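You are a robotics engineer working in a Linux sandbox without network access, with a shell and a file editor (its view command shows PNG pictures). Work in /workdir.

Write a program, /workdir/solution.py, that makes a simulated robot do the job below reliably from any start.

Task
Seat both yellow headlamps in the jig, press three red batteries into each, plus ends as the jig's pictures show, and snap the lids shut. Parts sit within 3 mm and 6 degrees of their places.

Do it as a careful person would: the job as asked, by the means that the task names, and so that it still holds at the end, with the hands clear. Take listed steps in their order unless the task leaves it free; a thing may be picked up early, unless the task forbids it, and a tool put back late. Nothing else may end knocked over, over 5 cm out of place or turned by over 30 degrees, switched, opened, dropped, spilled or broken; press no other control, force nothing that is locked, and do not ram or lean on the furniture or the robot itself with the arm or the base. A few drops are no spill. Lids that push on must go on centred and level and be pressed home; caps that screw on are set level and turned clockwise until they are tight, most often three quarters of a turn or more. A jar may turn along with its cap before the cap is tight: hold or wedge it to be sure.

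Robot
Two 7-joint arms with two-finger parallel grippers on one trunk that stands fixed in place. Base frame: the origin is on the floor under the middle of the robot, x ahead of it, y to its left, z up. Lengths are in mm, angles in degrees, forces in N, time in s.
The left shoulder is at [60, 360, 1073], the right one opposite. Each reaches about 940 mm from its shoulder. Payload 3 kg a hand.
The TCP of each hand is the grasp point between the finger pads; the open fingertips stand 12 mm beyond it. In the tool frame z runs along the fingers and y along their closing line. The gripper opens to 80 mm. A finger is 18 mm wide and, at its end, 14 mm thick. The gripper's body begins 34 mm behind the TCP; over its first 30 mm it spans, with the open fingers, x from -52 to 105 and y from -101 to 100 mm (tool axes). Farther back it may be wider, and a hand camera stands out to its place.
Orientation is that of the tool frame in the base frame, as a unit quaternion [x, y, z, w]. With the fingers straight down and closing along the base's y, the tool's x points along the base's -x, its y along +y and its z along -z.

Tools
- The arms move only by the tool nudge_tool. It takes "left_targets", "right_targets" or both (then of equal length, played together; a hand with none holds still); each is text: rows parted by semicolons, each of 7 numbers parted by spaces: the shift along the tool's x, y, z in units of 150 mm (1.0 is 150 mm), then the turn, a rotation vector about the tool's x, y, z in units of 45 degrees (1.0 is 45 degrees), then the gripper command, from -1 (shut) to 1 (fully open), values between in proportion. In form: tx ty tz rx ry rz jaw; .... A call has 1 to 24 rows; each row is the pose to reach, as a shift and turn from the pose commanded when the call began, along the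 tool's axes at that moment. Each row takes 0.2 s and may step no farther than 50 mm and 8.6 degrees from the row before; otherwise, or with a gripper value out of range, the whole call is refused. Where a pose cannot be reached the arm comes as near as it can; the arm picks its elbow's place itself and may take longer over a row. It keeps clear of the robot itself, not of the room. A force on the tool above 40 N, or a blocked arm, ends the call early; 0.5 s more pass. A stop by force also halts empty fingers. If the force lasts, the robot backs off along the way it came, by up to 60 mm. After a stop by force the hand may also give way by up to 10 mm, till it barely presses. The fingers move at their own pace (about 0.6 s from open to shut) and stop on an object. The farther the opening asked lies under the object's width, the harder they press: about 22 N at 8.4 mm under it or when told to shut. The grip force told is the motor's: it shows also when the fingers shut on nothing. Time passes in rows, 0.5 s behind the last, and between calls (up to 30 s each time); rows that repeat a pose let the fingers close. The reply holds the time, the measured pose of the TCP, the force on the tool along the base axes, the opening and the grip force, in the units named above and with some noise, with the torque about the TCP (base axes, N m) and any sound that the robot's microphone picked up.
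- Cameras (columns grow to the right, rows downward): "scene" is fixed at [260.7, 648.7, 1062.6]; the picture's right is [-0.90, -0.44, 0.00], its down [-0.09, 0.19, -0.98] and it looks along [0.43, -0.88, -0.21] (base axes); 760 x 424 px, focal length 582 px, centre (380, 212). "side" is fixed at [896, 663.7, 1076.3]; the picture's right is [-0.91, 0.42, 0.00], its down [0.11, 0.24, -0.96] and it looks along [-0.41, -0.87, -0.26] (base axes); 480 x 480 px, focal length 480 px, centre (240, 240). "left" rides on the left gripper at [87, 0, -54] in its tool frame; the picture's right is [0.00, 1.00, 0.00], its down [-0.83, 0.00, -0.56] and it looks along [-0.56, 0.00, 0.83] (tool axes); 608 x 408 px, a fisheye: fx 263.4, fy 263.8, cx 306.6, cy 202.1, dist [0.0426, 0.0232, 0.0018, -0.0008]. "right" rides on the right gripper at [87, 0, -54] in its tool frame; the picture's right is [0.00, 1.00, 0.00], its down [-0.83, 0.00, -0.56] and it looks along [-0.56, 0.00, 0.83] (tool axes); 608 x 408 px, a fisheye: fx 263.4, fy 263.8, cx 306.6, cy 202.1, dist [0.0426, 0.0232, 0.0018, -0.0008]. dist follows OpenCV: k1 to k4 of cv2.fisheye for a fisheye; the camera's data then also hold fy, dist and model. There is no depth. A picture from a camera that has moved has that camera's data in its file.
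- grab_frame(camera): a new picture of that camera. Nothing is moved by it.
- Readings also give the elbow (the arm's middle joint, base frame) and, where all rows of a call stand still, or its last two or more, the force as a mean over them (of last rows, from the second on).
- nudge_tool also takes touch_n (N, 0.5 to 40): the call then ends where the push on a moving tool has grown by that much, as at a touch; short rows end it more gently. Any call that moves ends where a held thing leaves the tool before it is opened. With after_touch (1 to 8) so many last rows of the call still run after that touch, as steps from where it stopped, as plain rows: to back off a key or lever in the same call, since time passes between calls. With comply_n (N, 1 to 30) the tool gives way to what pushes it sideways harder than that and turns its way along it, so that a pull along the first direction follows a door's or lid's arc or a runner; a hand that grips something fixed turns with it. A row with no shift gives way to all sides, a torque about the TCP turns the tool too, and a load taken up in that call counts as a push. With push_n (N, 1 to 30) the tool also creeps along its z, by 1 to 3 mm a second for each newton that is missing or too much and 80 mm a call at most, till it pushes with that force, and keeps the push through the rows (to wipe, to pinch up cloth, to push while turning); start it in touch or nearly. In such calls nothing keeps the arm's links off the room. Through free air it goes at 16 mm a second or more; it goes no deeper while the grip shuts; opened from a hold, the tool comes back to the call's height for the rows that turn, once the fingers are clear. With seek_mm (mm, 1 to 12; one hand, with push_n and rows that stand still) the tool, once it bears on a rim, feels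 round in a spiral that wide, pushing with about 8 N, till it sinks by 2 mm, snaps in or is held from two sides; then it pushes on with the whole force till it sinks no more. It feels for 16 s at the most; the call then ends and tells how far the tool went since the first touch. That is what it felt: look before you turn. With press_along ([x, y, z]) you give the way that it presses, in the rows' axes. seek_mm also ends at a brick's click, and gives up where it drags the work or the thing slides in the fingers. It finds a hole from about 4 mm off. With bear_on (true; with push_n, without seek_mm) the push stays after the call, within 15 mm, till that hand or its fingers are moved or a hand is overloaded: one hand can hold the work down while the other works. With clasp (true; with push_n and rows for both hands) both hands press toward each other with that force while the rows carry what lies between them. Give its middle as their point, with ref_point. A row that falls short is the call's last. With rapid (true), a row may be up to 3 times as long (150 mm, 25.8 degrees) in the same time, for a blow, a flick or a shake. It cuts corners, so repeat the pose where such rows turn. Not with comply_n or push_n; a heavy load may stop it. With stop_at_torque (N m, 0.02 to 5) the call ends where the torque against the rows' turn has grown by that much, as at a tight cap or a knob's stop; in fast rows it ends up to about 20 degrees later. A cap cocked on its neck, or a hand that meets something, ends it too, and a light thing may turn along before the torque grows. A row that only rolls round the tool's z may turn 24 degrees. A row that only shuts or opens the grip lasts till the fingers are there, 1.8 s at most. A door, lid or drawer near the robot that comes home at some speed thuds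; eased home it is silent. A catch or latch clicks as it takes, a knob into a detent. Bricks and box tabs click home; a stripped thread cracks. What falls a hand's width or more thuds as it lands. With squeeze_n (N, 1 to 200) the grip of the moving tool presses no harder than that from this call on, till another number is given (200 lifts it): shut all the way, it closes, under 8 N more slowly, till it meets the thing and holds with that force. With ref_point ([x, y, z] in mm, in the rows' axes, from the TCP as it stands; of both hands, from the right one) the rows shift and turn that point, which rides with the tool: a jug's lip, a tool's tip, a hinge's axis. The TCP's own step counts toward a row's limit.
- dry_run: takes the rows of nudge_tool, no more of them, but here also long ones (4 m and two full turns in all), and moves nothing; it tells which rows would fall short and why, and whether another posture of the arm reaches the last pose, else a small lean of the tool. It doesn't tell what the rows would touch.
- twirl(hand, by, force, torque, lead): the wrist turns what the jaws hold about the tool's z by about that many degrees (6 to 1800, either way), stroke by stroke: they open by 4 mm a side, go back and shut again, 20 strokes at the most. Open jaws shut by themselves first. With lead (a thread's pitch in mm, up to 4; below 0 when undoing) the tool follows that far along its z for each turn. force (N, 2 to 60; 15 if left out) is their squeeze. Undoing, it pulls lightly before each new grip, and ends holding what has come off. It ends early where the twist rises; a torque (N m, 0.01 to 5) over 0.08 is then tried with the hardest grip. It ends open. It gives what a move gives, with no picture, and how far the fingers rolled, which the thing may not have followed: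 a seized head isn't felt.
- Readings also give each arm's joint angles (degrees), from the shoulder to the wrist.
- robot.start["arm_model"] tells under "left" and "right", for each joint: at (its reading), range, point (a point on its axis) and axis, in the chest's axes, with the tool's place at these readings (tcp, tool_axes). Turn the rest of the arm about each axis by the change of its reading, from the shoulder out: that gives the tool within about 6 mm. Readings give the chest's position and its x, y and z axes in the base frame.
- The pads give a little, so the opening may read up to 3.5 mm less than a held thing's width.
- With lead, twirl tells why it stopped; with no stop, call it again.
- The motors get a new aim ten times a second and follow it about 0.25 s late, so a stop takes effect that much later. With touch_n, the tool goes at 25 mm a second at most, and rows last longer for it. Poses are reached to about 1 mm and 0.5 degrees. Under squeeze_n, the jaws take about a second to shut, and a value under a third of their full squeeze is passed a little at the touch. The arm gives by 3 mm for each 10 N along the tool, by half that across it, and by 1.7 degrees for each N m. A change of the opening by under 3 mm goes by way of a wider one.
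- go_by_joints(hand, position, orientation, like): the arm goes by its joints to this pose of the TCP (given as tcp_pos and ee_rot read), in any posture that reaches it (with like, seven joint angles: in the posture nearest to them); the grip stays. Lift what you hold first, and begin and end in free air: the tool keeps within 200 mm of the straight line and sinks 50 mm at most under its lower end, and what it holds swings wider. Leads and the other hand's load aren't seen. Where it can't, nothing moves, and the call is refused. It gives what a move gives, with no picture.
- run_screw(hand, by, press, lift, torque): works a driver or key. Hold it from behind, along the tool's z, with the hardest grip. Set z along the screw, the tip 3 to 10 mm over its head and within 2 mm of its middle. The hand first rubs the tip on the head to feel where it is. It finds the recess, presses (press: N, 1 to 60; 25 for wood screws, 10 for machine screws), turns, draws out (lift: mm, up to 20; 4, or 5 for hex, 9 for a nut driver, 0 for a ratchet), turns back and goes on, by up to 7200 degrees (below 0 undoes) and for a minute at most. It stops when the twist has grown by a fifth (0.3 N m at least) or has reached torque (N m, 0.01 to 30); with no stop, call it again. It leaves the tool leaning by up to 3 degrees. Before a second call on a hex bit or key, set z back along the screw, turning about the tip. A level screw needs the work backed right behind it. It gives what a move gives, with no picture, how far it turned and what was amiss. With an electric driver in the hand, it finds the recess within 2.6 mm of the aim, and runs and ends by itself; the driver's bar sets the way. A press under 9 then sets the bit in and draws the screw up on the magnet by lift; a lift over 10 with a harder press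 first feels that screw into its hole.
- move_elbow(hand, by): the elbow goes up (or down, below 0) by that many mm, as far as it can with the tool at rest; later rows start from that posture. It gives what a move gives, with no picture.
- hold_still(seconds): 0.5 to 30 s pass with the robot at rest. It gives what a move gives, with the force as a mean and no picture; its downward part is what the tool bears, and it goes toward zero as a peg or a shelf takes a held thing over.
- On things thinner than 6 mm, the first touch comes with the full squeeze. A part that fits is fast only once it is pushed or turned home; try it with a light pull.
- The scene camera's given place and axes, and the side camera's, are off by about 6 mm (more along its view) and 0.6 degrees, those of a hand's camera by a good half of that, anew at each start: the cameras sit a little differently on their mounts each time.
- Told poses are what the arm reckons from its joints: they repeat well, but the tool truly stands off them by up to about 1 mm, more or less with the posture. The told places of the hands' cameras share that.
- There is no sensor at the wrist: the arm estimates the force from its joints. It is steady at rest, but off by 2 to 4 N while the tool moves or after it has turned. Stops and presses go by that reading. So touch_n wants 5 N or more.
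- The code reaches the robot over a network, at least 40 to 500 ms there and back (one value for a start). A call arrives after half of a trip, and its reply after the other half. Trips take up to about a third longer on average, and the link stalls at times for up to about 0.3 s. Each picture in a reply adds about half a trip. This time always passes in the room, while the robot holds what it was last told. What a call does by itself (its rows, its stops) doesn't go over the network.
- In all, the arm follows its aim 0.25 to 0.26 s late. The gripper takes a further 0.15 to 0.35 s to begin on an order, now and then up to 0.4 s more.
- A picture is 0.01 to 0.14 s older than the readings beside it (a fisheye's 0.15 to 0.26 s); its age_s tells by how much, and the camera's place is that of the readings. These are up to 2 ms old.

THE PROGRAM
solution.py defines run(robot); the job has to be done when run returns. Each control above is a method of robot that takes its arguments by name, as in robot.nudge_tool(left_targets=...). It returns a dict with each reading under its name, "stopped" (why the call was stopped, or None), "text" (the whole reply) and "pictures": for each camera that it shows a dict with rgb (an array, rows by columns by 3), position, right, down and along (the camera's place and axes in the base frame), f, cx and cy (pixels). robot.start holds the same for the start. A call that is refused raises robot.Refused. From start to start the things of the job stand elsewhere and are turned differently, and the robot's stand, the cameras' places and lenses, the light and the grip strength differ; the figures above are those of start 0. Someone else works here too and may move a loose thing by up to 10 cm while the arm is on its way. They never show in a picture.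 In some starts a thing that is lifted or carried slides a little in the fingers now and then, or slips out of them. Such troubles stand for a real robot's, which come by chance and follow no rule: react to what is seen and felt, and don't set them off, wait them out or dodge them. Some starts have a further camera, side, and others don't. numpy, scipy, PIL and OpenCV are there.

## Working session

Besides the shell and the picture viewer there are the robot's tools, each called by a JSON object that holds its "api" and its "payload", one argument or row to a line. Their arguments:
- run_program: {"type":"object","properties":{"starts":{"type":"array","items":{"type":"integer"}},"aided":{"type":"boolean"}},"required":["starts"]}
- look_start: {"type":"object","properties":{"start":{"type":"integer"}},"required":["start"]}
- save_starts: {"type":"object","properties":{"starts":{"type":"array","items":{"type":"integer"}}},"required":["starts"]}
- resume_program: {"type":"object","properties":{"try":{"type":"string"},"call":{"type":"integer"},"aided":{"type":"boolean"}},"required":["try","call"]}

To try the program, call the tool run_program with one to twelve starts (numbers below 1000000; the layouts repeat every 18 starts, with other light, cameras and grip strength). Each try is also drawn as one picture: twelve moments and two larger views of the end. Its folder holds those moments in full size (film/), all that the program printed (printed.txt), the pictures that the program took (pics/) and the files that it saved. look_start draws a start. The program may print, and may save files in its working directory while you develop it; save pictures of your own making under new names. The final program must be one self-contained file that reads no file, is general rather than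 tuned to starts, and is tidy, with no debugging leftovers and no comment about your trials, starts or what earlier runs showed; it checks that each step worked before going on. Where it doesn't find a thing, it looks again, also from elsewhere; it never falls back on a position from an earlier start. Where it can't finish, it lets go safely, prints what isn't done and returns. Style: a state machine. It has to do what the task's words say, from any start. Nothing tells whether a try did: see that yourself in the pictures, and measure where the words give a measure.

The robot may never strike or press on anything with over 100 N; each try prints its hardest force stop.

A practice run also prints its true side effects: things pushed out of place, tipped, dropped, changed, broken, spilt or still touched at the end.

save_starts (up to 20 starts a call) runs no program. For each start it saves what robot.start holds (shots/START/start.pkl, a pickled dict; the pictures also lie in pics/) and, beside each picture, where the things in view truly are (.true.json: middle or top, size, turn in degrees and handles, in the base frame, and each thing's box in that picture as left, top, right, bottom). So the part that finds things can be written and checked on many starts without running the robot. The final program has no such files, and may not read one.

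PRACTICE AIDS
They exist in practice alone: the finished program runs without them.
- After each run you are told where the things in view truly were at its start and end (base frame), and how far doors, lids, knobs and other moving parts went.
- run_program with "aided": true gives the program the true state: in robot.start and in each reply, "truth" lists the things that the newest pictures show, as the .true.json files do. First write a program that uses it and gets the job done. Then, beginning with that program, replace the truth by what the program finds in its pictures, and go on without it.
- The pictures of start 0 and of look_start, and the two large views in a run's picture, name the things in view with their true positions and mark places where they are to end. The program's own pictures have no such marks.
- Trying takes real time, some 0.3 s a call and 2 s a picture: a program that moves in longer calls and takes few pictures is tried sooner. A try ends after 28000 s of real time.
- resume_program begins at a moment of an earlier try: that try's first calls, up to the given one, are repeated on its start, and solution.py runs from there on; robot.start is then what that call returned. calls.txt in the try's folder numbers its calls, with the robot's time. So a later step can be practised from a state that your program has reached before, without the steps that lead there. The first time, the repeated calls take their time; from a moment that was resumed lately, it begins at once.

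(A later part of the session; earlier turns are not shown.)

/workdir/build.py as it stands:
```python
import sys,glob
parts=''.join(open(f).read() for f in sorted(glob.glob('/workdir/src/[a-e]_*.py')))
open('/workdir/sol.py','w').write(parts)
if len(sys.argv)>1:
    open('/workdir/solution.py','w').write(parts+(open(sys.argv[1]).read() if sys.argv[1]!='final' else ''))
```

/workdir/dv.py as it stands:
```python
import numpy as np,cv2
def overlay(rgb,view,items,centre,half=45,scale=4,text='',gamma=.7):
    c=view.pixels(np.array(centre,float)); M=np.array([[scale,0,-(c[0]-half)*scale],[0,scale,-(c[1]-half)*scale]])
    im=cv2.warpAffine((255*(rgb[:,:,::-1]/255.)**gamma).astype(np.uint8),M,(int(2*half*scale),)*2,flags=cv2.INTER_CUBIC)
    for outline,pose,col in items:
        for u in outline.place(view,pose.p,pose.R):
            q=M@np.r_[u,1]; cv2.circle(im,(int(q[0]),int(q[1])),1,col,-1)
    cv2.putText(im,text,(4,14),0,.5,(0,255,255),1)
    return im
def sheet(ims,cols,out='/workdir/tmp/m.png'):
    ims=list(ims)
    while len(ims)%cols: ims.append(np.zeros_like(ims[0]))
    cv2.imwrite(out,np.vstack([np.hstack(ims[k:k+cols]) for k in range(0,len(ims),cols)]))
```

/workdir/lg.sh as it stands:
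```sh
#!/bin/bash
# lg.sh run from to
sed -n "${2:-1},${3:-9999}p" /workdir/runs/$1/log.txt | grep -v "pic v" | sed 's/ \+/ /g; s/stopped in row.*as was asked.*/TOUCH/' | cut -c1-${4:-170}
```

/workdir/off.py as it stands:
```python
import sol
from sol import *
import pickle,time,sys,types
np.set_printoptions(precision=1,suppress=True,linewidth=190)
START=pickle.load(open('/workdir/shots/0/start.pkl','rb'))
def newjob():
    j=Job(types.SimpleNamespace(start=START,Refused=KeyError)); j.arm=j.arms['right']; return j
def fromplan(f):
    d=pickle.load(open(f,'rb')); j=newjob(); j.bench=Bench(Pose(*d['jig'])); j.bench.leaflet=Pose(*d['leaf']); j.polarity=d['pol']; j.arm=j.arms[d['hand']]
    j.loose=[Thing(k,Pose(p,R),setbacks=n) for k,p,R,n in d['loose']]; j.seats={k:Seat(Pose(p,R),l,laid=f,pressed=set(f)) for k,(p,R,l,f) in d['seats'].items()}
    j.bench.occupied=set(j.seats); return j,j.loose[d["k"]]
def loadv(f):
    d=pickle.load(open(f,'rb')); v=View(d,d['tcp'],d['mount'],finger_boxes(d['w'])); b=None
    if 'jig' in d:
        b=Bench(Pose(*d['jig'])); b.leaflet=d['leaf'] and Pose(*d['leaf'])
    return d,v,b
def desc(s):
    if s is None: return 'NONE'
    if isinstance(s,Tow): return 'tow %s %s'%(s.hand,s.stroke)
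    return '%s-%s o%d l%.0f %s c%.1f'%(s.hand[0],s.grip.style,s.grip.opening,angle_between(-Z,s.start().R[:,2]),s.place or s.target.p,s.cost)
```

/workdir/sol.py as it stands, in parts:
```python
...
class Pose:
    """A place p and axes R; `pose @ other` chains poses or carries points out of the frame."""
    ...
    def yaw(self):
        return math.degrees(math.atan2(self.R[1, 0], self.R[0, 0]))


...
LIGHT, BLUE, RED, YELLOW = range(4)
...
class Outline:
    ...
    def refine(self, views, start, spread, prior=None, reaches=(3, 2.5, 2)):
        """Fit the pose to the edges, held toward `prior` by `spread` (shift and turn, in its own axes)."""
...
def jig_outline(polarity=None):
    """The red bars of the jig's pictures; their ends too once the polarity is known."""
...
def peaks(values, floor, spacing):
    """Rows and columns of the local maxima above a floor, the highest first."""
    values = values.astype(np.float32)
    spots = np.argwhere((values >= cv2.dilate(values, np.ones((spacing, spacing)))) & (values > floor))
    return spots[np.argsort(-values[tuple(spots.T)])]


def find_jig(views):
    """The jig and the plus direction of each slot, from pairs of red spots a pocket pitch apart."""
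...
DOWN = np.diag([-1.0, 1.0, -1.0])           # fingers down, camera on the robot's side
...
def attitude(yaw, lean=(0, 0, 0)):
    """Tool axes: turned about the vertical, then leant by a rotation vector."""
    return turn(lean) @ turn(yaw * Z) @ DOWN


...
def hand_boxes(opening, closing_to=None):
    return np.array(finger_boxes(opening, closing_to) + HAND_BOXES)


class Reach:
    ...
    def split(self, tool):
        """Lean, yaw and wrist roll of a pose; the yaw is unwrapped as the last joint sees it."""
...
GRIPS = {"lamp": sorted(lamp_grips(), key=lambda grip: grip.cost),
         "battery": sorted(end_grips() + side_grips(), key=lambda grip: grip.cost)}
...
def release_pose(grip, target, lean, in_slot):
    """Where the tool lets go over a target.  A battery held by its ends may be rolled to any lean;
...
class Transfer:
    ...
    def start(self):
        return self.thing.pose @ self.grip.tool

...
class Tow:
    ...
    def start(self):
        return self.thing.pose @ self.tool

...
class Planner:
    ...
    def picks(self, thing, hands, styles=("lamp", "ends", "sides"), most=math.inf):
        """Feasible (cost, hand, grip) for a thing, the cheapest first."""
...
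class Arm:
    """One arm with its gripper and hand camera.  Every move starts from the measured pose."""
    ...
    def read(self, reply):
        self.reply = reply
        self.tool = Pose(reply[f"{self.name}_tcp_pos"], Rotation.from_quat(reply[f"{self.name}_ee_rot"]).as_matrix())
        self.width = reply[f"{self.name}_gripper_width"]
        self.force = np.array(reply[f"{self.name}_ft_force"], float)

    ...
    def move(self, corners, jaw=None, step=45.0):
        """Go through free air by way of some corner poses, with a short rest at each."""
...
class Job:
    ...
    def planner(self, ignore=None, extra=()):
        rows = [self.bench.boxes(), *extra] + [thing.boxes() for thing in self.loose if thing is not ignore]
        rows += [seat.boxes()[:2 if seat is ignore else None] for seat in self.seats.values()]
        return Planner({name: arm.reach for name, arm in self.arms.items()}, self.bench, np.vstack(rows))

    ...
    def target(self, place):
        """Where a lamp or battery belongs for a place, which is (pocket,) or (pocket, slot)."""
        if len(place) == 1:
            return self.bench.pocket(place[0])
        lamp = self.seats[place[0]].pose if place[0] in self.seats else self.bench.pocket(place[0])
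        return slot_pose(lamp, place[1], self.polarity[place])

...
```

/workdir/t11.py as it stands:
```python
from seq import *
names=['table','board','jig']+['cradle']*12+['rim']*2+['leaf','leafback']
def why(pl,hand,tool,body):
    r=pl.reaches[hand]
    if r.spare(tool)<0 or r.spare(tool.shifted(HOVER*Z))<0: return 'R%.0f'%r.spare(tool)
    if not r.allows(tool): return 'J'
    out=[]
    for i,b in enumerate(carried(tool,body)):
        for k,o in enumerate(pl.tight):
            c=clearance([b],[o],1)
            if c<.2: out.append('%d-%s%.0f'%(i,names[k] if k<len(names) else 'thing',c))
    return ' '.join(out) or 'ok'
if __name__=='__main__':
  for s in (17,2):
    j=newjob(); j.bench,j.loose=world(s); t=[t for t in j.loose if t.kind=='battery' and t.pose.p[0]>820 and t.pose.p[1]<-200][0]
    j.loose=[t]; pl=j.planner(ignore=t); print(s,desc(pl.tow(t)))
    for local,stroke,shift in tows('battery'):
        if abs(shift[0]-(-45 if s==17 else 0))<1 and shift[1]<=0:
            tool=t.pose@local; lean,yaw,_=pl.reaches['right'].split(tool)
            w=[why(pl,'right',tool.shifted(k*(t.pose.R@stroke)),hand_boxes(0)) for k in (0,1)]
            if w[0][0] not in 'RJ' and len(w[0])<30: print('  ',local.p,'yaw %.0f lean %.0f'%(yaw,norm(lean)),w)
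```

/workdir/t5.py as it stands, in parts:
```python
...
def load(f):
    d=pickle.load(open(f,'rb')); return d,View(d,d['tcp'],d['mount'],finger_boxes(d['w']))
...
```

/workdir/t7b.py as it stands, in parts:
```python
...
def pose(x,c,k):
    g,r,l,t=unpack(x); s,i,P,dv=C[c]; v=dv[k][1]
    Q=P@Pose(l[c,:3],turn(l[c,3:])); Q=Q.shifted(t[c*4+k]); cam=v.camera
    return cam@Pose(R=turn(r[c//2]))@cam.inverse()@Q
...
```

View /workdir/runs/017_start2/film.png

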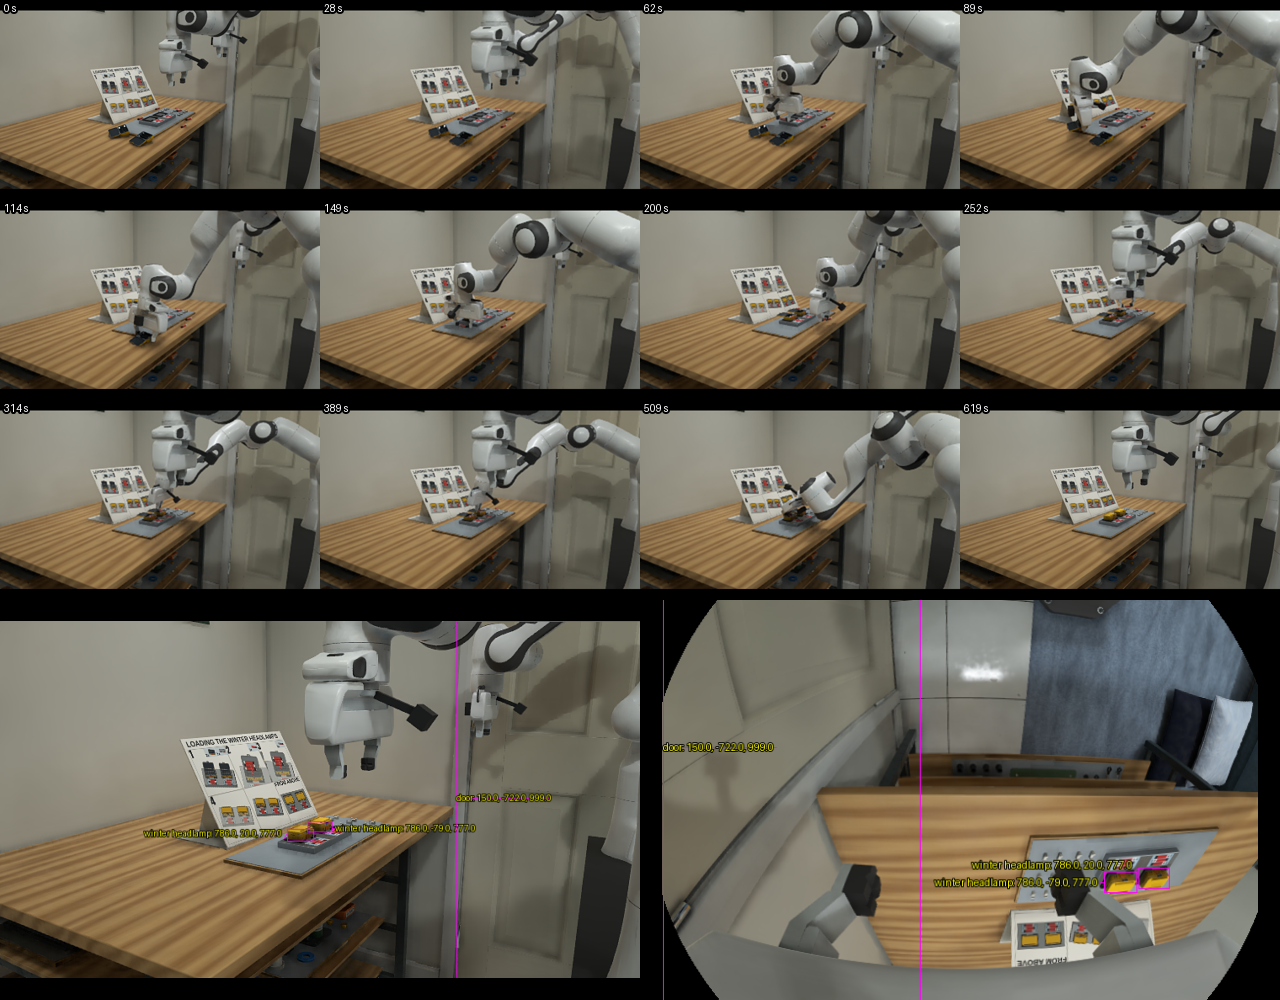

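```bash
cd /workdir && n=$(grep -n '!!' runs/017_start1/log.txt | head -1 | cut -d: -f1); ./lg.sh 017_start1 $((n-22)) $((n+12)) 190; grep -n "blocked\|40 N" runs/017_start1/calls.txt | head -3 | cut -c1-300; sed -n 100,102p runs/017_start1/calls.txt | cut -c1-300
```

```text
aim 
 #122 t=231 r [ 790.7 -144.5 798.1] yaw 48 lean 0 f [ 1. 0.7 -0.2] w 57.0 
 tri [ 794.6 -140. 757.1] -> [ 794.6 -139.9 756.5] yaw 138 tilt 1 [100. 75.] TRUE [795.0, -140.0, 756.0] y138.0 t30
 #124 t=232 r [ 789.9 -145.9 780.9] yaw 48 lean 0 f [-0.1 -0.1 0.1] w 57.0 
grasp 
 #125 t=234 r [ 789.7 -145. 766.1] yaw 48 lean 0 f [ 1.3 -1.6 1. ] w 57.0 
 #126 t=236 r [ 790.1 -144.9 766.4] yaw 49 lean 0 f [ 0.9 -0.9 1.4] w 43.5 
 #127 t=238 r [ 789.9 -144.6 797.9] yaw 49 lean 0 f [ 1.1 -0.6 -0.9] w 43.5 
carry 
 #128 t=240 r [737.3 69.4 834.1] yaw 0 lean 8 f [ 1.4 -0.5 1.9] w 43.5 
 track BATTERY [745.6 69.4 824.3] d [ 0. -0.1 -2.3] [0. 0.2 0.1] sup 0.78 TRUE [745.0, 69.0, 825.0] y89.0 t38
 track RIM [734.1 68.7 788.7] d [-0.3 -0.1 -0.1] [-0. 0.2 0.1] sup 0.45 TRUE [735.0, 71.0, 777.0] y90.0 t0
lay_battery 
 #130 t=242 r [737.3 68.5 814.6] yaw -0 lean 8 f [0.2 0.1 2.3] w 43.5 
 #131 t=244 r [737.8 68. 803. ] yaw -0 lean 8 f [-1. 0.1 0.1] w 43.5 
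 #132 t=245 r [737.7 68. 803. ] yaw -0 lean 8 f [-0.7 0.3 -0.6] w 52.5 
 #133 t=247 r [737.9 68.2 843. ] yaw -0 lean 8 f [ 0. -0.4 -0.8] w 52.5 
choose; loose [('b', 590, -146, 745, 0), ('b', 818, -189, 745, 0), ('b', 679, -187, 745, 0)]
inspect 
 #134 t=251 r [ 474.3 -377.2 1002.7] yaw 0 lean 1 f [ 1.6 -0.7 -2. ] w 52.5 stopped in row 15 (right hand): the arm was blocked; the commanded pose is now the measure 
 !! Setback('the right arm was stopped on its way: stopped in row 15 (right hand): the arm was blocked; the commanded pose is now the measured one')
recover 
choose; loose [('b', 590, -146, 745, 0), ('b', 818, -189, 745, 0), ('b', 679, -187, 745, 0)]
inspect 
 #135 t=252 r [ 460.3 -402.2 1012.5] yaw 0 lean 1 f [ 0.6 0.1 -1.4] w 52.5 stopped in row 3 (right hand): the arm was blocked; the commanded pose is now the measured 
 !! Setback('the right arm was stopped on its way: stopped in row 3 (right hand): the arm was blocked; the commanded pose is now the measured one')
recover 
choose; loose [('b', 590, -146, 745, 0), ('b', 818, -189, 745, 0), ('b', 679, -187, 745, 0)]
inspect 
 #136 t=254 r [ 457.7 -406.6 1013.8] yaw 0 lean 0 f [ 0. 0.4 -1.7] w 52.5 stopped in row 2 (right hand): the arm was blocked; the commanded pose is now the measured 
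 !! Setback('the right arm was stopped on its way: stopped in row 2 (right hand): the arm was blocked; the commanded pose is now the measured one')
recover 
choose; loose [('b', 590, -146, 745, 0), ('b', 818, -189, 745, 0), ('b', 679, -187, 745, 0)]
100 189.2 s grab_frame
101 190.5 s nudge_tool
102 191.9 s nudge_tool
```

View /workdir/runs/017_start1/film.png

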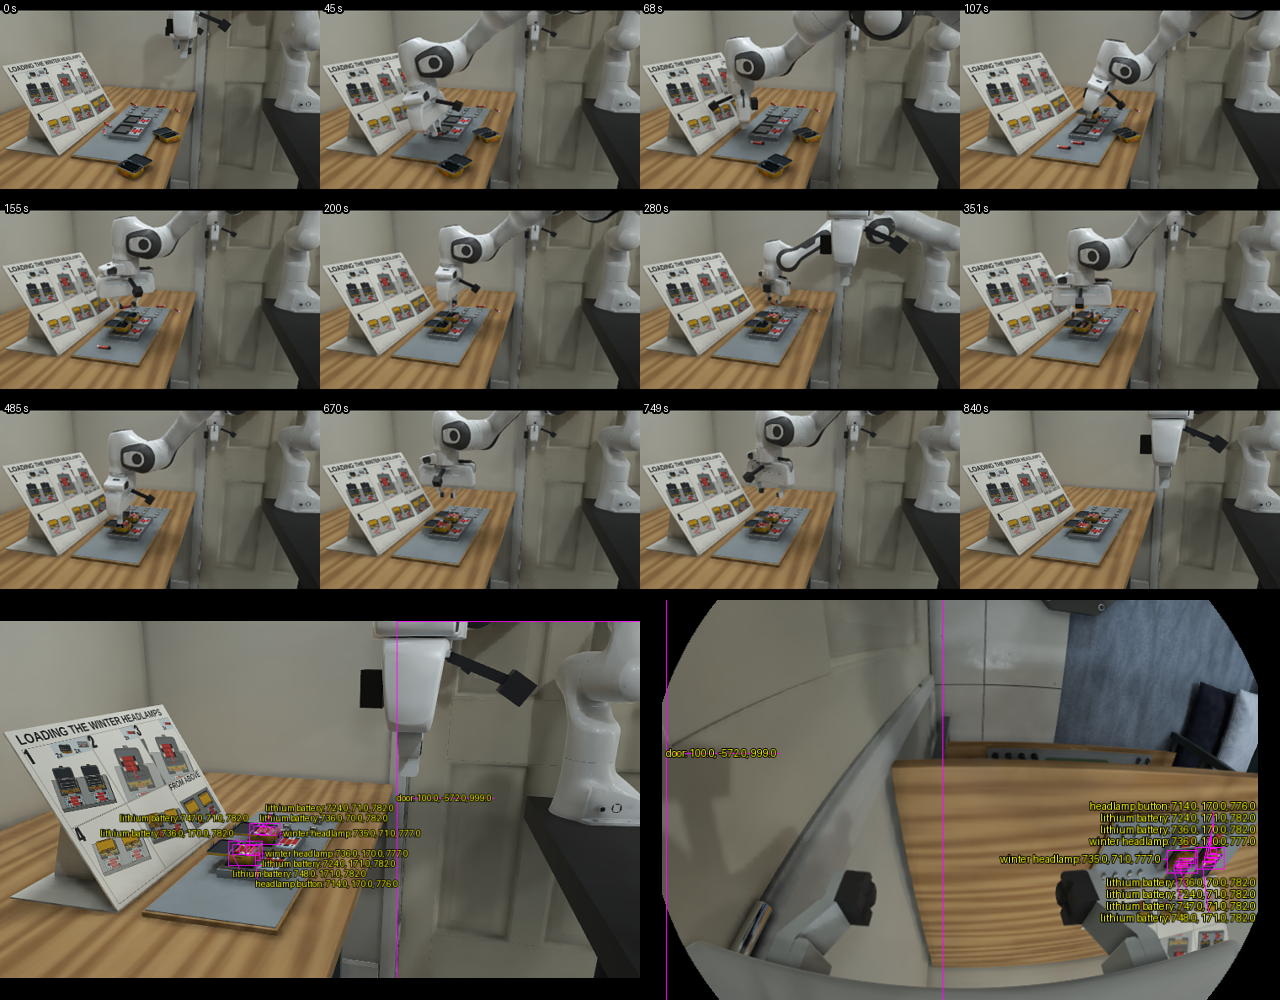

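```bash
cd /workdir && n=$(grep -n 'stopped in row\|!!.*blocked' runs/017_start1/log.txt | grep blocked | tail -1 | cut -d: -f1); sed -n "$n,9999p" runs/017_start1/log.txt | sed 's/ \+/ /g; s/stopped in row.*as was asked.*/TOUCH/' | awk '/^ #/{if (st ~ /lay_b/ && $0 ~ /TOUCH/) print; next} /pic v/{printf "%s ",$2; next} {if ($0 !~ /^ /) st=$0; print}' | grep -v "^recover\|^grasp\|^aim" | cut -c1-150 | head -90
```

```text
 !! Setback('the right arm was stopped on its way: stopped in row 3 (right hand): the arm was blocked; the commanded pose is now the measured one')
choose; loose [('b', 590, -146, 745, 0), ('b', 679, -187, 745, 0)]
inspect 
v037  track RIM [734.1 168. 788.8] d [-0.5 -0.8 -0. ] [ 0. 0. -0.4] sup 0.56 TRUE [735.0, 169.0, 777.0] y90.0 t0
 track BATTERY [722.3 167.8 783.8] d [-0.3 -0. -0.6] [-0. 2.5 -0. ] sup 0.03 TRUE [736.0, 169.0, 786.0] y88.0 t92
 track BATTERY [734.7 169.2 782.5] d [-1.2 0.6 -1.9] [-0. -2.8 -0.4] sup 0.45 TRUE [736.0, 169.0, 786.0] y88.0 t92
 track BATTERY [742.7 167.4 784.6] d [-0.5 3.2 0.3] [ 0. -3. 1.3] sup 0.30 TRUE [736.0, 169.0, 786.0] y88.0 t92
inspect 
v038  track RIM [734.4 167.6 788.8] d [-0.2 -1.2 -0.1] [ 0.1 0. -1.1] sup 0.59 TRUE [735.0, 169.0, 777.0] y90.0 t0
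 track BATTERY [722.6 166.2 783.9] d [-1.7 0. -0.4] [-0. -0.5 -0. ] sup 0.03 TRUE [736.0, 169.0, 786.0] y88.0 t92
 track BATTERY [735.2 165.5 785.4] d [2.1 0.9 1.1] [-0. 6.3 -0.7] sup 0.53 TRUE [736.0, 169.0, 786.0] y88.0 t92
 track BATTERY [746.1 166.5 784.1] d [-0.9 0. -0.3] [ 0. -0.4 -0. ] sup 0.05 TRUE [736.0, 169.0, 786.0] y88.0 t92
inspect 
v039  track RIM [734.2 167.6 788.9] d [-0.4 -1.2 0. ] [ 0.1 0.1 -0.3] sup 0.60 TRUE [735.0, 169.0, 777.0] y90.0 t0
 track BATTERY [720. 167.5 782.4] d [-0.2 2.4 -1.9] [-0. 3.2 -0.5] sup 0.20 TRUE [736.0, 169.0, 786.0] y88.0 t92
 track BATTERY [734.9 165.6 784.6] d [2. 0.7 0.3] [-0. 6.6 -1.5] sup 0.68 TRUE [736.0, 169.0, 786.0] y88.0 t92
 track BATTERY [744.2 167.5 782. ] d [-0. 1.8 -2.3] [ 0. -0.3 0.6] sup 0.28 TRUE [736.0, 169.0, 786.0] y88.0 t92
choose; loose [('b', 590, -146, 745, 0), ('b', 679, -187, 745, 0)]
press_battery 
choose; loose [('b', 590, -146, 745, 0), ('b', 679, -187, 745, 0)]
inspect 
v040  track RIM [734.7 168.3 788.8] d [ 0.1 -0.5 0. ] [-0. 0.1 -0.1] sup 0.65 TRUE [735.0, 169.0, 777.0] y90.0 t0
 track BATTERY [722.9 169.3 783.8] d [ 1. -0. -0.5] [ 0. 0.5 -0. ] sup 0.05 TRUE [736.0, 169.0, 782.0] y90.0 t94
 track BATTERY [734.7 168.3 782.5] d [-0. 0.1 -1.8] [-0. -0.5 0. ] sup 0.40 TRUE [736.0, 169.0, 782.0] y90.0 t94
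 track BATTERY [746.5 168.2 784.3] d [0. 0. 0.] [0. 0. 0.] sup 0.00 TRUE [736.0, 169.0, 782.0] y90.0 t94
inspect 
v041  track RIM [734.6 168.2 788.8] d [ 0. -0.6 -0. ] [0.1 0. 0.6] sup 0.62 TRUE [735.0, 169.0, 777.0] y90.0 t0
 track BATTERY [722.9 168.4 784.7] d [ 0.3 -0. 0.3] [0. 1.5 0.1] sup 0.03 TRUE [736.0, 169.0, 782.0] y90.0 t94
 track BATTERY [735.2 166.1 783.4] d [ 2.1 0.6 -0.9] [ 0. 2.1 -0.8] sup 0.42 TRUE [736.0, 169.0, 782.0] y90.0 t94
 track BATTERY [746.5 167.5 784.5] d [-0.8 -0. 0.2] [-0. -0.2 -0. ] sup 0.03 TRUE [736.0, 169.0, 782.0] y90.0 t94
inspect 
v042  track RIM [735.1 168.4 788.7] d [ 0.5 -0.4 -0.1] [ 0. -0. 0.3] sup 0.49 TRUE [735.0, 169.0, 777.0] y90.0 t0
 track BATTERY [723.3 171.3 784.1] d [ 2.9 -0. -0.3] [-0. 3.2 -0. ] sup 0.03 TRUE [736.0, 169.0, 782.0] y90.0 t94
 track BATTERY [735.5 166.5 784.4] d [1.9 0.4 0.1] [-0. 2.6 -0.8] sup 0.45 TRUE [736.0, 169.0, 782.0] y90.0 t94
 track BATTERY [746.9 170.8 784.1] d [ 2.4 -0. -0.2] [-0. 2.3 -0.1] sup 0.03 TRUE [736.0, 169.0, 782.0] y90.0 t94
choose; loose [('b', 590, -146, 745, 0), ('b', 679, -187, 745, 0), ('b', 735, 170, 792, 0)]
look [735.1 170. 792.1]
 plan left sides open 24 [722.2 249.5 757.1] cost 2.0 0.4s
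v043  plan left sides open 24 [722.2 249.5 757.1] cost 2.0 0.4s
v044  tri [735. 164.9 792. ] -> [734.8 167.1 782.2] yaw 90 tilt 3 [80. 68.] TRUE [736.0, 169.0, 782.0] y90.0 t94
 plan left ends open 57 (1, 0) cost 0.1 0.5s
 !! Setback('the jaws closed to 0 mm on the battery')
choose; loose [('b', 590, -146, 745, 0), ('b', 679, -187, 745, 0), ('b', 735, 164, 794, 1)]
inspect 
v045  track RIM [735. 168. 789.1] d [ 0.4 -0.8 0.3] [-0. 0. -0.4] sup 0.63 TRUE [735.0, 169.0, 777.0] y90.0 t0
 track BATTERY [723.2 168.4 784.3] d [ 0.4 -0. 0. ] [-0. 0.2 0. ] sup 0.03 TRUE [736.0, 169.0, 782.0] y90.0 t94
 track BATTERY [735.4 168.1 783. ] d [-0.1 0.4 -1.3] [ 0. -0.5 -0.7] sup 0.33 TRUE [736.0, 169.0, 782.0] y90.0 t94
 track BATTERY [746.8 167. 784.4] d [-0.8 -0. 0.1] [ 0. -0.5 -0. ] sup 0.03 TRUE [736.0, 169.0, 782.0] y90.0 t94
choose; loose [('b', 590, -146, 745, 0), ('b', 679, -187, 745, 0), ('b', 737, 168, 790, 1)]
look [ 590.1 -145.6 745.5]
 plan left ends open 57 (1, 0) cost 0.9 1.7s
v046  plan left ends open 57 (1, 0) cost 0.9 1.7s
v047  tri [ 589.8 -145.6 746.1] -> [ 589.6 -145.5 745.3] yaw 125 tilt 3 [75. 75.] TRUE [591.0, -144.0, 745.0] y125.0 t150
carry 
v048  track BATTERY [723.5 166.8 825.5] d [ 0.1 -0.1 -0.3] [-0. 1.9 -0.9] sup 0.75 TRUE [724.0, 168.0, 825.0] y89.0 t150
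 track RIM [735.4 167.2 789.2] d [ 0.8 -1.6 0.4] [ 0.1 0.4 -0.7] sup 0.62 TRUE [735.0, 169.0, 777.0] y90.0 t0
lay_battery 
choose; loose [('b', 737, 168, 790, 1), ('b', 679, -188, 745, 0)]
inspect 
v049  track RIM [734.6 167.9 789.2] d [ 0. -0.9 0.4] [ 0. 0.1 -0.3] sup 0.60 TRUE [735.0, 169.0, 777.0] y90.0 t0
 track BATTERY [722.2 169.2 783.4] d [ 1.2 0.7 -0.9] [-0. 3.8 0.3] sup 0.88 TRUE [724.0, 170.0, 786.0] y91.0 t147
 track BATTERY [736.2 169.5 781.7] d [-1.7 1.5 -2.6] [0. 1.8 1.8] sup 0.30 TRUE [736.0, 169.0, 782.0] y90.0 t94
 track BATTERY [746.5 168.4 784.9] d [ 0.6 -0. 0.6] [ 0. 0.2 -0. ] sup 0.05 TRUE [736.0, 169.0, 782.0] y90.0 t94
choose; loose [('b', 679, -188, 745, 0), ('b', 737, 166, 791, 1)]
press_battery 
choose; loose [('b', 679, -188, 745, 0), ('b', 737, 166, 791, 1)]
inspect 
v050  track RIM [734.5 167.8 789.1] d [-0.1 -1. 0.3] [-0. 0. -0.3] sup 0.60 TRUE [735.0, 169.0, 777.0] y90.0 t0
 track BATTERY [721.9 168.6 782.9] d [ 0.8 0.9 -1.4] [ 0. -1.3 0.1] sup 0.75 TRUE [724.0, 170.0, 782.0] y90.0 t143
 track BATTERY [734.9 167.8 783.5] d [-0. 0.4 -0.8] [ 0. -2.2 -1.3] sup 0.20 TRUE [736.0, 168.0, 782.0] y90.0 t94
 track BATTERY [746.3 168.3 784.4] d [ 0.6 -0. 0.1] [0. 0.4 0. ] sup 0.05 TRUE [736.0, 168.0, 782.0] y90.0 t94
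choose; loose [('b', 679, -188, 745, 0)]
look [ 679.2 -188.5 745.5]
 plan left ends open 57 (1, 1) cost 4.0 0.5s
v051  plan left ends open 57 (1, 1) cost 3.7 0.5s
v052  tri [ 679. -187.9 746.1] -> [ 678.5 -188.2 744.9] yaw -140 tilt 6 [ 80. 100.] TRUE [679.0, -187.0, 745.0] y-141.0 t0
carry 
v053  track BATTERY [733. 168.2 824.9] d [ 0.1 -0.2 -0.4] [ 0. 0.6 -0.2] sup 0.82 TRUE [733.0, 170.0, 825.0] y-91.0 t19
 track RIM [734.6 168.2 788.3] d [ 0. -0.6 -0.5] [0.1 0.4 0.4] sup 0.62 TRUE [735.0, 169.0, 777.0] y90.0 t0
lay_battery 
choose; loose []
inspect 
v054  track RIM [734.6 167.9 789. ] d [-0. -0.9 0.2] [-0. 0.1 0. ] sup 0.62 TRUE [735.0, 169.0, 777.0] y90.0 t0
 track BATTERY [724.2 168.6 782.8] d [ 0.7 -1.4 -1.5] [ 0. -0. 0.3] sup 0.65 TRUE [724.0, 170.0, 782.0] y90.0 t143
 track BATTERY [734. 167.3 782.1] d [ 0.6 -0.5 -2.2] [ 0. -2.4 -0.2] sup 0.53 TRUE [736.0, 168.0, 782.0] y90.0 t94
 track BATTERY [746.4 165.3 784.6] d [-2.6 0. 0.3] [ 0. -1.4 0. ] sup 0.03 TRUE [736.0, 168.0, 782.0] y90.0 t94
inspect 
v055  track RIM [734.6 168.2 789.1] d [ 0. -0.6 0.3] [ 0. -0. 0.1] sup 0.64 TRUE [735.0, 169.0, 777.0] y90.0 t0
 track BATTERY [724. 168.9 783.3] d [ 0.7 -1.2 -1. ] [ 0. -0.4 0.1] sup 0.65 TRUE [724.0, 170.0, 782.0] y90.0 t143
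 track BATTERY [732.6 167.6 781.9] d [ 0.6 -2.1 -2.4] [ 0. -2.7 0.6] sup 0.47 TRUE [736.0, 168.0, 782.0] y90.0 t94
```

```bash
cd /workdir && grep -n "v03[456]" -A2 runs/017_start1/log.txt | grep -v "#" | sed 's/ \+/ /g' | cut -c1-170; cat > t12.py <<'E'
from off import *
from dv import *
ims=[]
for n,c,h in ((34,(818,-189,745),25),(35,(818,-189,745),40),(36,(735,169,825),45),(37,(735,169,785),45),(39,(735,169,785),45),(54,(735,169,785),45)):
    d,v,b=loadv('runs/017_start1/v%03d.pkl'%n)
    ims.append(overlay(d['rgb'],v,[],c,half=h,scale=int(360/h)/2,text=str(n),gamma=1)); ims[-1]=cv2.resize(ims[-1],(360,360))
sheet(ims,3)
E
python t12.py
```

```text
282: pic v034
283- plan right ends open 57 (1, 0) cost 6.5 0.4s
284-aim 
--
286: pic v035
287- tri [ 818.2 -188.7 746.1] -> [ 818.2 -188.4 744.3] yaw 149 tilt 2 [ 92. 100.] TRUE [818.0, -189.0, 745.0] y149.0 t0
--
295: pic v036
296- track BATTERY [722.6 168.3 824.8] d [ 0. 0.5 -1.2] [-0. 0. 0.] sup 0.97 TRUE [722.0, 168.0, 825.0] y89.0 t20
297- track RIM [733.5 170. 788.9] d [-1.1 1.2 0.1] [-0. 0.3 -0.1] sup 0.54 TRUE [735.0, 169.0, 777.0] y90.0 t0
```

View /workdir/tmp/m.png

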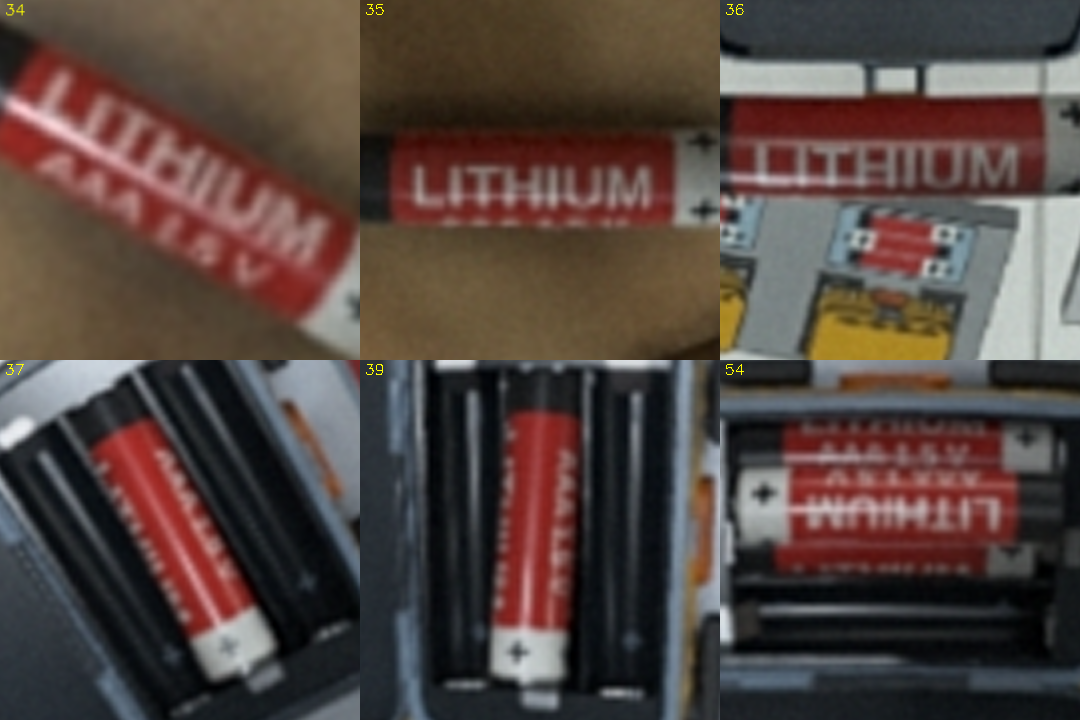

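```bash
cd /workdir && ./lg.sh 017_start1 284 303 140; for s in 9 17; do echo == $s; sed 's/ \+/ /g; s/stopped in row.*as was asked.*/TOUCH/' runs/017_start$s/log.txt | grep -n -B9 "lamp stops" | grep -v "pic v\|^--\|recover" | head -22 | cut -c1-150; done
```

```text
aim 
 #148 t=279 r [ 818.9 -189.6 787.1] yaw 59 lean 0 f [ 0.7 -1.1 -1.4] w 56.5 
 tri [ 818.2 -188.7 746.1] -> [ 818.2 -188.4 744.3] yaw 149 tilt 2 [ 92. 100.] TRUE [818.0, -189.0, 745.0] y149.0 t0
 #150 t=280 r [ 817.9 -188.8 770. ] yaw 59 lean 0 f [ 0. -0.3 -1.3] w 56.5 
grasp 
 #151 t=282 r [ 818.8 -188.4 754.8] yaw 59 lean 0 f [ 0.4 -1.2 -1.1] w 56.5 
 #152 t=283 r [ 818.7 -188.7 754.4] yaw 59 lean 0 f [ 0.2 -0.8 -0.4] w 43.5 
 #153 t=285 r [ 818.3 -188. 787.4] yaw 59 lean 0 f [-0.9 -0.7 -0.6] w 43.5 
carry 
 #154 t=289 r [719.8 168.4 834.1] yaw -0 lean 20 f [ 0.9 0.2 -0.2] w 43.5 
 track BATTERY [722.6 168.3 824.8] d [ 0. 0.5 -1.2] [-0. 0. 0.] sup 0.97 TRUE [722.0, 168.0, 825.0] y89.0 t20
 track RIM [733.5 170. 788.9] d [-1.1 1.2 0.1] [-0. 0.3 -0.1] sup 0.54 TRUE [735.0, 169.0, 777.0] y90.0 t0
lay_battery 
 #156 t=291 r [718.3 169.1 816.8] yaw -0 lean 20 f [ 0.3 -2.2 0.5] w 43.5 
 #157 t=293 r [719.7 170. 803.2] yaw -0 lean 20 f [ 1.1 0.6 -0.8] w 43.5 
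 #158 t=294 r [719.6 170.2 803.6] yaw -0 lean 20 f [ 1.2 0.7 -0.6] w 52.5 
 #159 t=296 r [720. 169.8 843.1] yaw -0 lean 20 f [-0.1 2.3 -0.4] w 52.5 
choose; loose [('b', 590, -146, 745, 0), ('b', 679, -187, 745, 0)]
== 9
67- #43 t=81 l [663.6 274.9 795.6] yaw -27 lean 25 f [ 0.6 0.9 -1.7] w 65.5 
68-carry 
69- #44 t=84 l [831.7 19.1 821.3] yaw 0 lean 25 f [ 1.3 1.1 -0.1] w 65.5 
71- track OPEN_LAMP [830.8 18.7 819.7] d [-3.9 -0.4 -0.2] [-0. 1.1 -0.3] sup 0.50 TRUE [836.0, 19.0, 808.0] y90.0 t0
72- track JIG [817.1 69.7 768.1] d [-0.4 -0.1 -0. ] [-0. -0. -0.1] sup 0.86 TRUE [818.0, 70.0, 762.0] y-90.0 t0
73-seat_lamp 
74- #46 t=86 l [834.9 20.1 802.4] yaw 0 lean 26 f [2.7 1.1 1.4] w 65.5 
75- #47 t=88 l [836.2 19.5 795.2] yaw 0 lean 27 f [-2. -1.2 -0.2] w 65.5 TOUCH
76: !! Setback('the lamp stops 4 mm too high')
78- #48 t=90 l [835.9 20.3 827.2] yaw 0 lean 26 f [-1.5 -1.2 -0.2] w 65.5 
79-carry 
80- #49 t=91 l [835.4 19.8 822.7] yaw 1 lean 26 f [-0.8 -0.9 0.2] w 65.5 
82- track OPEN_LAMP [833.3 19.3 821.3] d [-1.3 -0.1 0.1] [-0. 0.1 -0.1] sup 0.46 TRUE [839.0, 20.0, 810.0] y90.0 t1
83- track JIG [817.4 69.7 768.1] d [ 0.2 0. -0. ] [-0. -0. 0.] sup 0.89 TRUE [818.0, 70.0, 762.0] y-90.0 t0
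84-seat_lamp 
85- #51 t=93 l [836.9 19.9 802.2] yaw 0 lean 26 f [-0.4 -1.6 -0.3] w 65.5 
86- #52 t=95 l [837.2 19.7 795.4] yaw 1 lean 26 f [-1.4 0.2 0.3] w 65.5 TOUCH
87: !! Setback('the lamp stops 5 mm too high')
117- #69 t=128 l [688.6 177.1 795.3] yaw 1 lean 25 f [-0.6 2.2 -2. ] w 65.5 
118-carry 
119- #70 t=131 l [832.4 20.6 823.5] yaw 0 lean 25 f [-1.6 1.4 -1. ] w 65.5 
121- track OPEN_LAMP [832.7 20.3 821.6] d [-2.7 -0.3 -0.5] [-0. 1. -0.2] sup 0.55 TRUE [836.0, 21.0, 810.0] y91.0 t1
== 17
48- #31 t=66 l [561.3 104.2 792.5] yaw -7 lean 0 f [ 0. -0.5 -1.6] w 65.5 
49-carry 
50- #32 t=68 l [736.4 -30. 818.6] yaw 0 lean 0 f [ 0.1 0.5 -1.2] w 65.5 
52- track OPEN_LAMP [735.2 -30. 819.8] d [-1.2 0. 0.7] [-0. 1.1 0.2] sup 0.66 TRUE [736.0, -30.0, 809.0] y91.0 t1
53- track JIG [718.6 20.4 766.6] d [0.2 0.3 0. ] [ 0. 0. -0.6] sup 0.94 TRUE [718.0, 20.0, 762.0] y-90.0 t0
54-seat_lamp 
55- #34 t=70 l [736.9 -29.8 798.7] yaw -0 lean 1 f [ 1. -0.7 0.4] w 65.5 
56- #35 t=73 l [736.2 -30. 789.2] yaw -0 lean 1 f [-0.9 0.3 1. ] w 65.5 TOUCH
57: !! Setback('the lamp stops 3 mm too high')
59- #36 t=74 l [736.5 -29.7 820.5] yaw -0 lean 1 f [-0.6 1.4 -2.2] w 65.5 
60-carry 
61- #37 t=76 l [736.5 -29.8 819. ] yaw -1 lean 1 f [ 0.1 1.2 -2.3] w 65.5 
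63- track OPEN_LAMP [735.1 -29.7 820.3] d [-0.2 0. 0.1] [-0. 0.2 0.2] sup 0.67 TRUE [736.0, -30.0, 809.0] y90.0 t1
64- track JIG [718.6 20.6 766.6] d [-0. 0.2 0. ] [ 0. 0. -0.1] sup 0.81 TRUE [718.0, 20.0, 762.0] y-90.0 t0
65-seat_lamp 
66- #39 t=78 l [736.7 -29.6 798.1] yaw -1 lean 1 f [-1.6 0.6 0.4] w 65.5 
67- #40 t=80 l [736.6 -30.2 789.6] yaw -1 lean 1 f [-2.7 -0.6 0.3] w 65.5 TOUCH
68: !! Setback('the lamp stops 3 mm too high')
```

```bash
cd /workdir && for r in 015_start0 016_start3 017_start1 017_start2 017_start9; do echo $r; sed 's/ \+/ /g; s/stopped in row.*as was asked.*/TOUCH/' runs/$r/log.txt | grep -B5 -A2 "^seat_lamp" | grep -v "pic v\|^--\|JIG\|seat_lamp\|^carry" | awk '{ if ($1=="track") printf "  %s\n", $0; else {n++; if (n%3!=2) printf "%s\n",$0} }' | sed 's/f \[[^]]*\]//; s/track OPEN_LAMP//' | cut -c1-110 | head -9; done
```

```text
015_start0
 #31 t=67 r [ 735.2 -130.1 820. ] yaw 0 lean 0  w 65.5 
    [ 735.3 -130.1 820.2] d [ 0.1 0. -0.3] [-0. 0.8 0.2] sup 0.71 TRUE [735.0, -130.0, 809.0] y90.0 t0
 #34 t=72 r [ 735. -129.3 787.9] yaw -0 lean 1  w 65.5 TOUCH
 #48 t=99 l [735.9 -30. 819.8] yaw -180 lean 0  w 65.4 
    [736.1 -29.9 820.5] d [0.2 0.1 0.2] [0. 0.5 0.4] sup 0.61 TRUE [736.0, -29.0, 809.0] y91.0 t1
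 #51 t=104 l [735.1 -30. 788. ] yaw -180 lean 1  w 65.4 TOUCH
016_start3
 #17 t=37 r [723.1 -27.8 818.9] yaw 14 lean 2  w 65.4 
    [734.7 -29.5 819. ] d [-0.4 -0.1 -2.3] [-0. 3. -0.1] sup 0.71 TRUE [734.0, -30.0, 809.0] y90.0 t3
 #20 t=41 r [734.3 -30.7 803.4] yaw -0 lean 3  w 65.4 
 #21 t=43 r [735.3 -30.1 789.9] yaw 0 lean 3  w 65.4 TOUCH
 #39 t=81 l [734.8 69.3 821.5] yaw -0 lean 0  w 65.4 
    [735.1 69.3 822.2] d [ 0.3 -0. 0.2] [-0. 0.1 0.3] sup 0.72 TRUE [736.0, 70.0, 811.0] y90.0 t1
 #41 t=83 l [733.8 69.9 800.4] yaw -0 lean 0  w 65.4 
017_start1
 #49 t=105 l [732.8 69.5 823.4] yaw 0 lean 18  w 65.3 
    [737. 70.1 821.9] d [ 2.1 0.6 -0.3] [ 0. -0.1 0.2] sup 0.48 TRUE [736.0, 71.0, 812.0] y90.0 t1
 #52 t=109 l [730.9 68.1 791.2] yaw 0 lean 18  w 65.3 TOUCH
 #65 t=129 l [734.4 168.4 820.6] yaw -0 lean 0  w 65.1 
    [733.9 168.5 821.6] d [-0.5 0.1 0.5] [ 0. 1.4 -0.1] sup 0.77 TRUE [735.0, 170.0, 810.0] y90.0 t1
 #68 t=133 l [734.8 167.9 790.1] yaw -0 lean 2  w 65.1 TOUCH
017_start2
 #43 t=92 l [784.2 19.8 820.9] yaw 0 lean 10  w 65.1 
    [783.3 19.8 819.1] d [-2.1 0. -1.3] [0. 4.6 0.1] sup 0.76 TRUE [783.0, 20.0, 808.0] y90.0 t5
 #46 t=97 l [785.8 19.5 792.6] yaw -0 lean 15  w 65.1 TOUCH
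 #59 t=122 l [781.3 -80.4 823. ] yaw -0 lean 25  w 65.5 
    [780.1 -80. 821.9] d [-4.2 0.4 0.3] [0. 1.1 0.3] sup 0.56 TRUE [782.0, -81.0, 811.0] y90.0 t1
 #62 t=128 l [785.7 -81.1 792.7] yaw -0 lean 26  w 65.5 TOUCH
017_start9
 #28 t=58 l [833.2 120.1 821.9] yaw 1 lean 10  w 65.5 
    [835.4 120.1 821.4] d [1. 0. 0.1] [ 0. 0.7 -0.1] sup 0.70 TRUE [837.0, 120.0, 810.0] y91.0 t0
 #31 t=62 l [831.9 119.7 790.6] yaw 0 lean 11  w 65.5 TOUCH
 #44 t=84 l [831.7 19.1 821.3] yaw 0 lean 25  w 65.5 
    [830.8 18.7 819.7] d [-3.9 -0.4 -0.2] [-0. 1.1 -0.3] sup 0.50 TRUE [836.0, 19.0, 808.0] y90.0 t0
 #47 t=88 l [836.2 19.5 795.2] yaw 0 lean 27  w 65.5 TOUCH
 #49 t=91 l [835.4 19.8 822.7] yaw 1 lean 26  w 65.5 
    [833.3 19.3 821.3] d [-1.3 -0.1 0.1] [-0. 0.1 -0.1] sup 0.46 TRUE [839.0, 20.0, 810.0] y90.0 t1
 #52 t=95 l [837.2 19.7 795.4] yaw 1 lean 26  w 65.5 TOUCH
```

```bash
cd /workdir && cat > t13.py <<'E'
from t11 import *
import glob
f=sorted(glob.glob('runs/017_start9/plan*.pkl'))[-3]
j,t=fromplan(f); print(f,j.bench.jig.p,j.bench.leaflet.p,j.bench.leaflet.yaw(),[(x.kind,x.pose.p) for x in j.loose],{k:(s.pose.p,s.pose.yaw()) for k,s in j.seats.items()})
pl=j.planner(ignore=t); picks=pl.picks(t,j.arms); print(len(picks))
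g=[g for g in GRIPS['battery'] if g.style=='ends' and g.cost<.1]
for gr in g:
  for lean in (0,14,-14,20,-20,25,-25):
    tool=release_pose(gr,j.target((1,0)),lean,True); print(lean,round(pl.reaches['left'].split(tool)[1]),why(pl,'left',tool,hand_boxes(52.5,44.5)),end='; ')
  print()
E
python t13.py; ./lg.sh 017_start9 1 12
```

```text
runs/017_start9/plan069.pkl [817.4  69.6 768.1] [972.   31.8 741.1] -3.4188318173832624 [('lamp', array([820.9, 134.1, 809.8])), ('battery', array([ 668.7, -176.4,  746.4])), ('battery', array([664.4,  78.2, 746.4])), ('battery', array([ 785.7, -158.3,  757.4])), ('battery', array([818.9,   6. , 795.3]))] {1: (array([835.2, 118.8, 789.1]), -0.21523687647301776), 0: (array([835.7,  20.2, 789.1]), 0.05563180015107347)}
163
0 -180 R-0; 14 -180 R-51; -14 -180 0-thing-20 1-thing-3; 20 -180 R-74; -20 -180 0-thing-20 1-thing-4; 25 -180 R-94; -25 -180 0-thing-20 1-thing-5; 
0 0 R-0; 14 0 R-51; -14 0 3-thing-20 4-thing-3; 20 0 R-74; -20 0 3-thing-20 4-thing-4; 25 0 R-94; -25 0 3-thing-20 4-thing-5; 
locate 
 #3 t=3 r [ 449.5 -419.3 1019.8] yaw 0 lean 0 f [1.1 0.9 1.3] w 80.1 
 #4 t=6 l [786.6 91.7 868.2] yaw -60 lean 0 f [-1.3 -3.4 -2.8] w 80.1 
 #6 t=9 l [ 449.3 419.2 1018.3] yaw 0 lean 0 f [-1.6 -0.2 -1.2] w 80.1 
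 #7 t=13 r [782.5 64.6 886.9] yaw 60 lean 12 f [1.1 0.1 0.6] w 80.1 
 !! Setback('the jig is not seen from close by')
recover 
 #9 t=17 r [ 620.1 -190. 1032.4] yaw -0 lean 0 f [0.5 0.8 0.9] w 80.1 
```

```bash
cd /workdir && cat > t12.py <<'E'
from off import *
from dv import *
ims=[];vs=[]
for n in (3,4):
    d,v,b=loadv('runs/017_start9/v%03d.pkl'%n); vs.append(v); print(d['jig'][0],v.camera.p)
    ims.append(cv2.resize(d['rgb'][...,::-1],None,fx=1.1,fy=1.1))
sheet(ims,2)
pol={(p,k):(1,-1,1)[k] for p in (0,1) for k in (0,1,2)}
print(find_jig(vs),jig_outline(pol).refine(vs,Pose((817.4,69.6,768)),np.r_[10,10,10,0,0,5])[1])
for v in vs: print(len(peaks(cv2.GaussianBlur(v.layers[..., RED] * v.mask, (0, 0), 4), 0.12, 11)))
E
python t12.py
```

```text
[819.2  69.9 767.3] [744.8 162.7 918.6]
[819.2  69.9 767.3] [731.3 -18.4 925. ]
None [1.  0.4]
16
12
```

View /workdir/tmp/m.png

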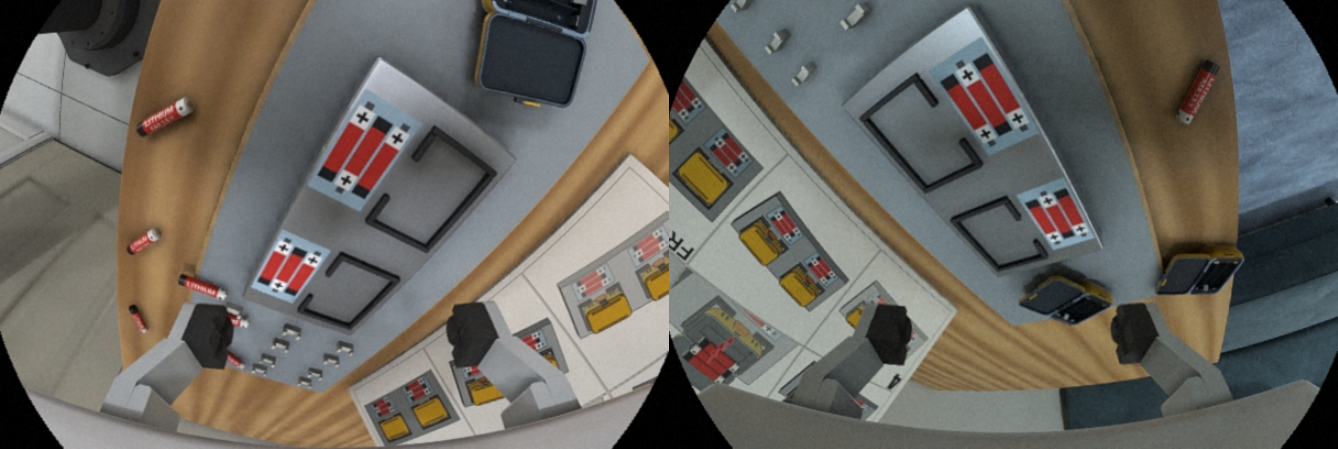

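```bash
cd /workdir && cat > probe.py <<'E'


def run(robot):
    np.set_printoptions(precision=0,suppress=True,linewidth=200)
    s=robot.start
    def show(tag,r): print(tag,'t%.0f'%r['t'],np.array(r['right_tcp_pos']),'elbow',np.array(r['right_elbow']),'q',np.array(r['right_joint angles']),'L elbow',np.array(r['left_elbow']),r.get('stopped'))
    show('start',s)
    import pickle
    s0=pickle.load(open('/workdir/shots/1/start.pkl','rb'))
    robot.start.setdefault('arm_model',s0['arm_model'])
    arm=Arm(robot,'right'); print(s0['arm_model']['right']['range'])
    r=robot.move_elbow(hand='right',by=400); show('up',r); print(r['text'][:300]); arm.read(r)
    for p in ((600,-150,950),(430,-330,1020)):
        arm.move([Pose(p,DOWN)]); show('moved',arm.reply)
    r=robot.move_elbow(hand='right',by=400); show('up',r); arm.read(r)
    for yaw in (90,150,0,-90,0):
        arm.move([Pose((700,-100,900),attitude(yaw))]); show('yaw %d'%yaw,arm.reply)
    arm.move([Pose((430,-330,1020),DOWN)]); show('rest',arm.reply)
E
python build.py probe.py
```

```text
(no output)
```

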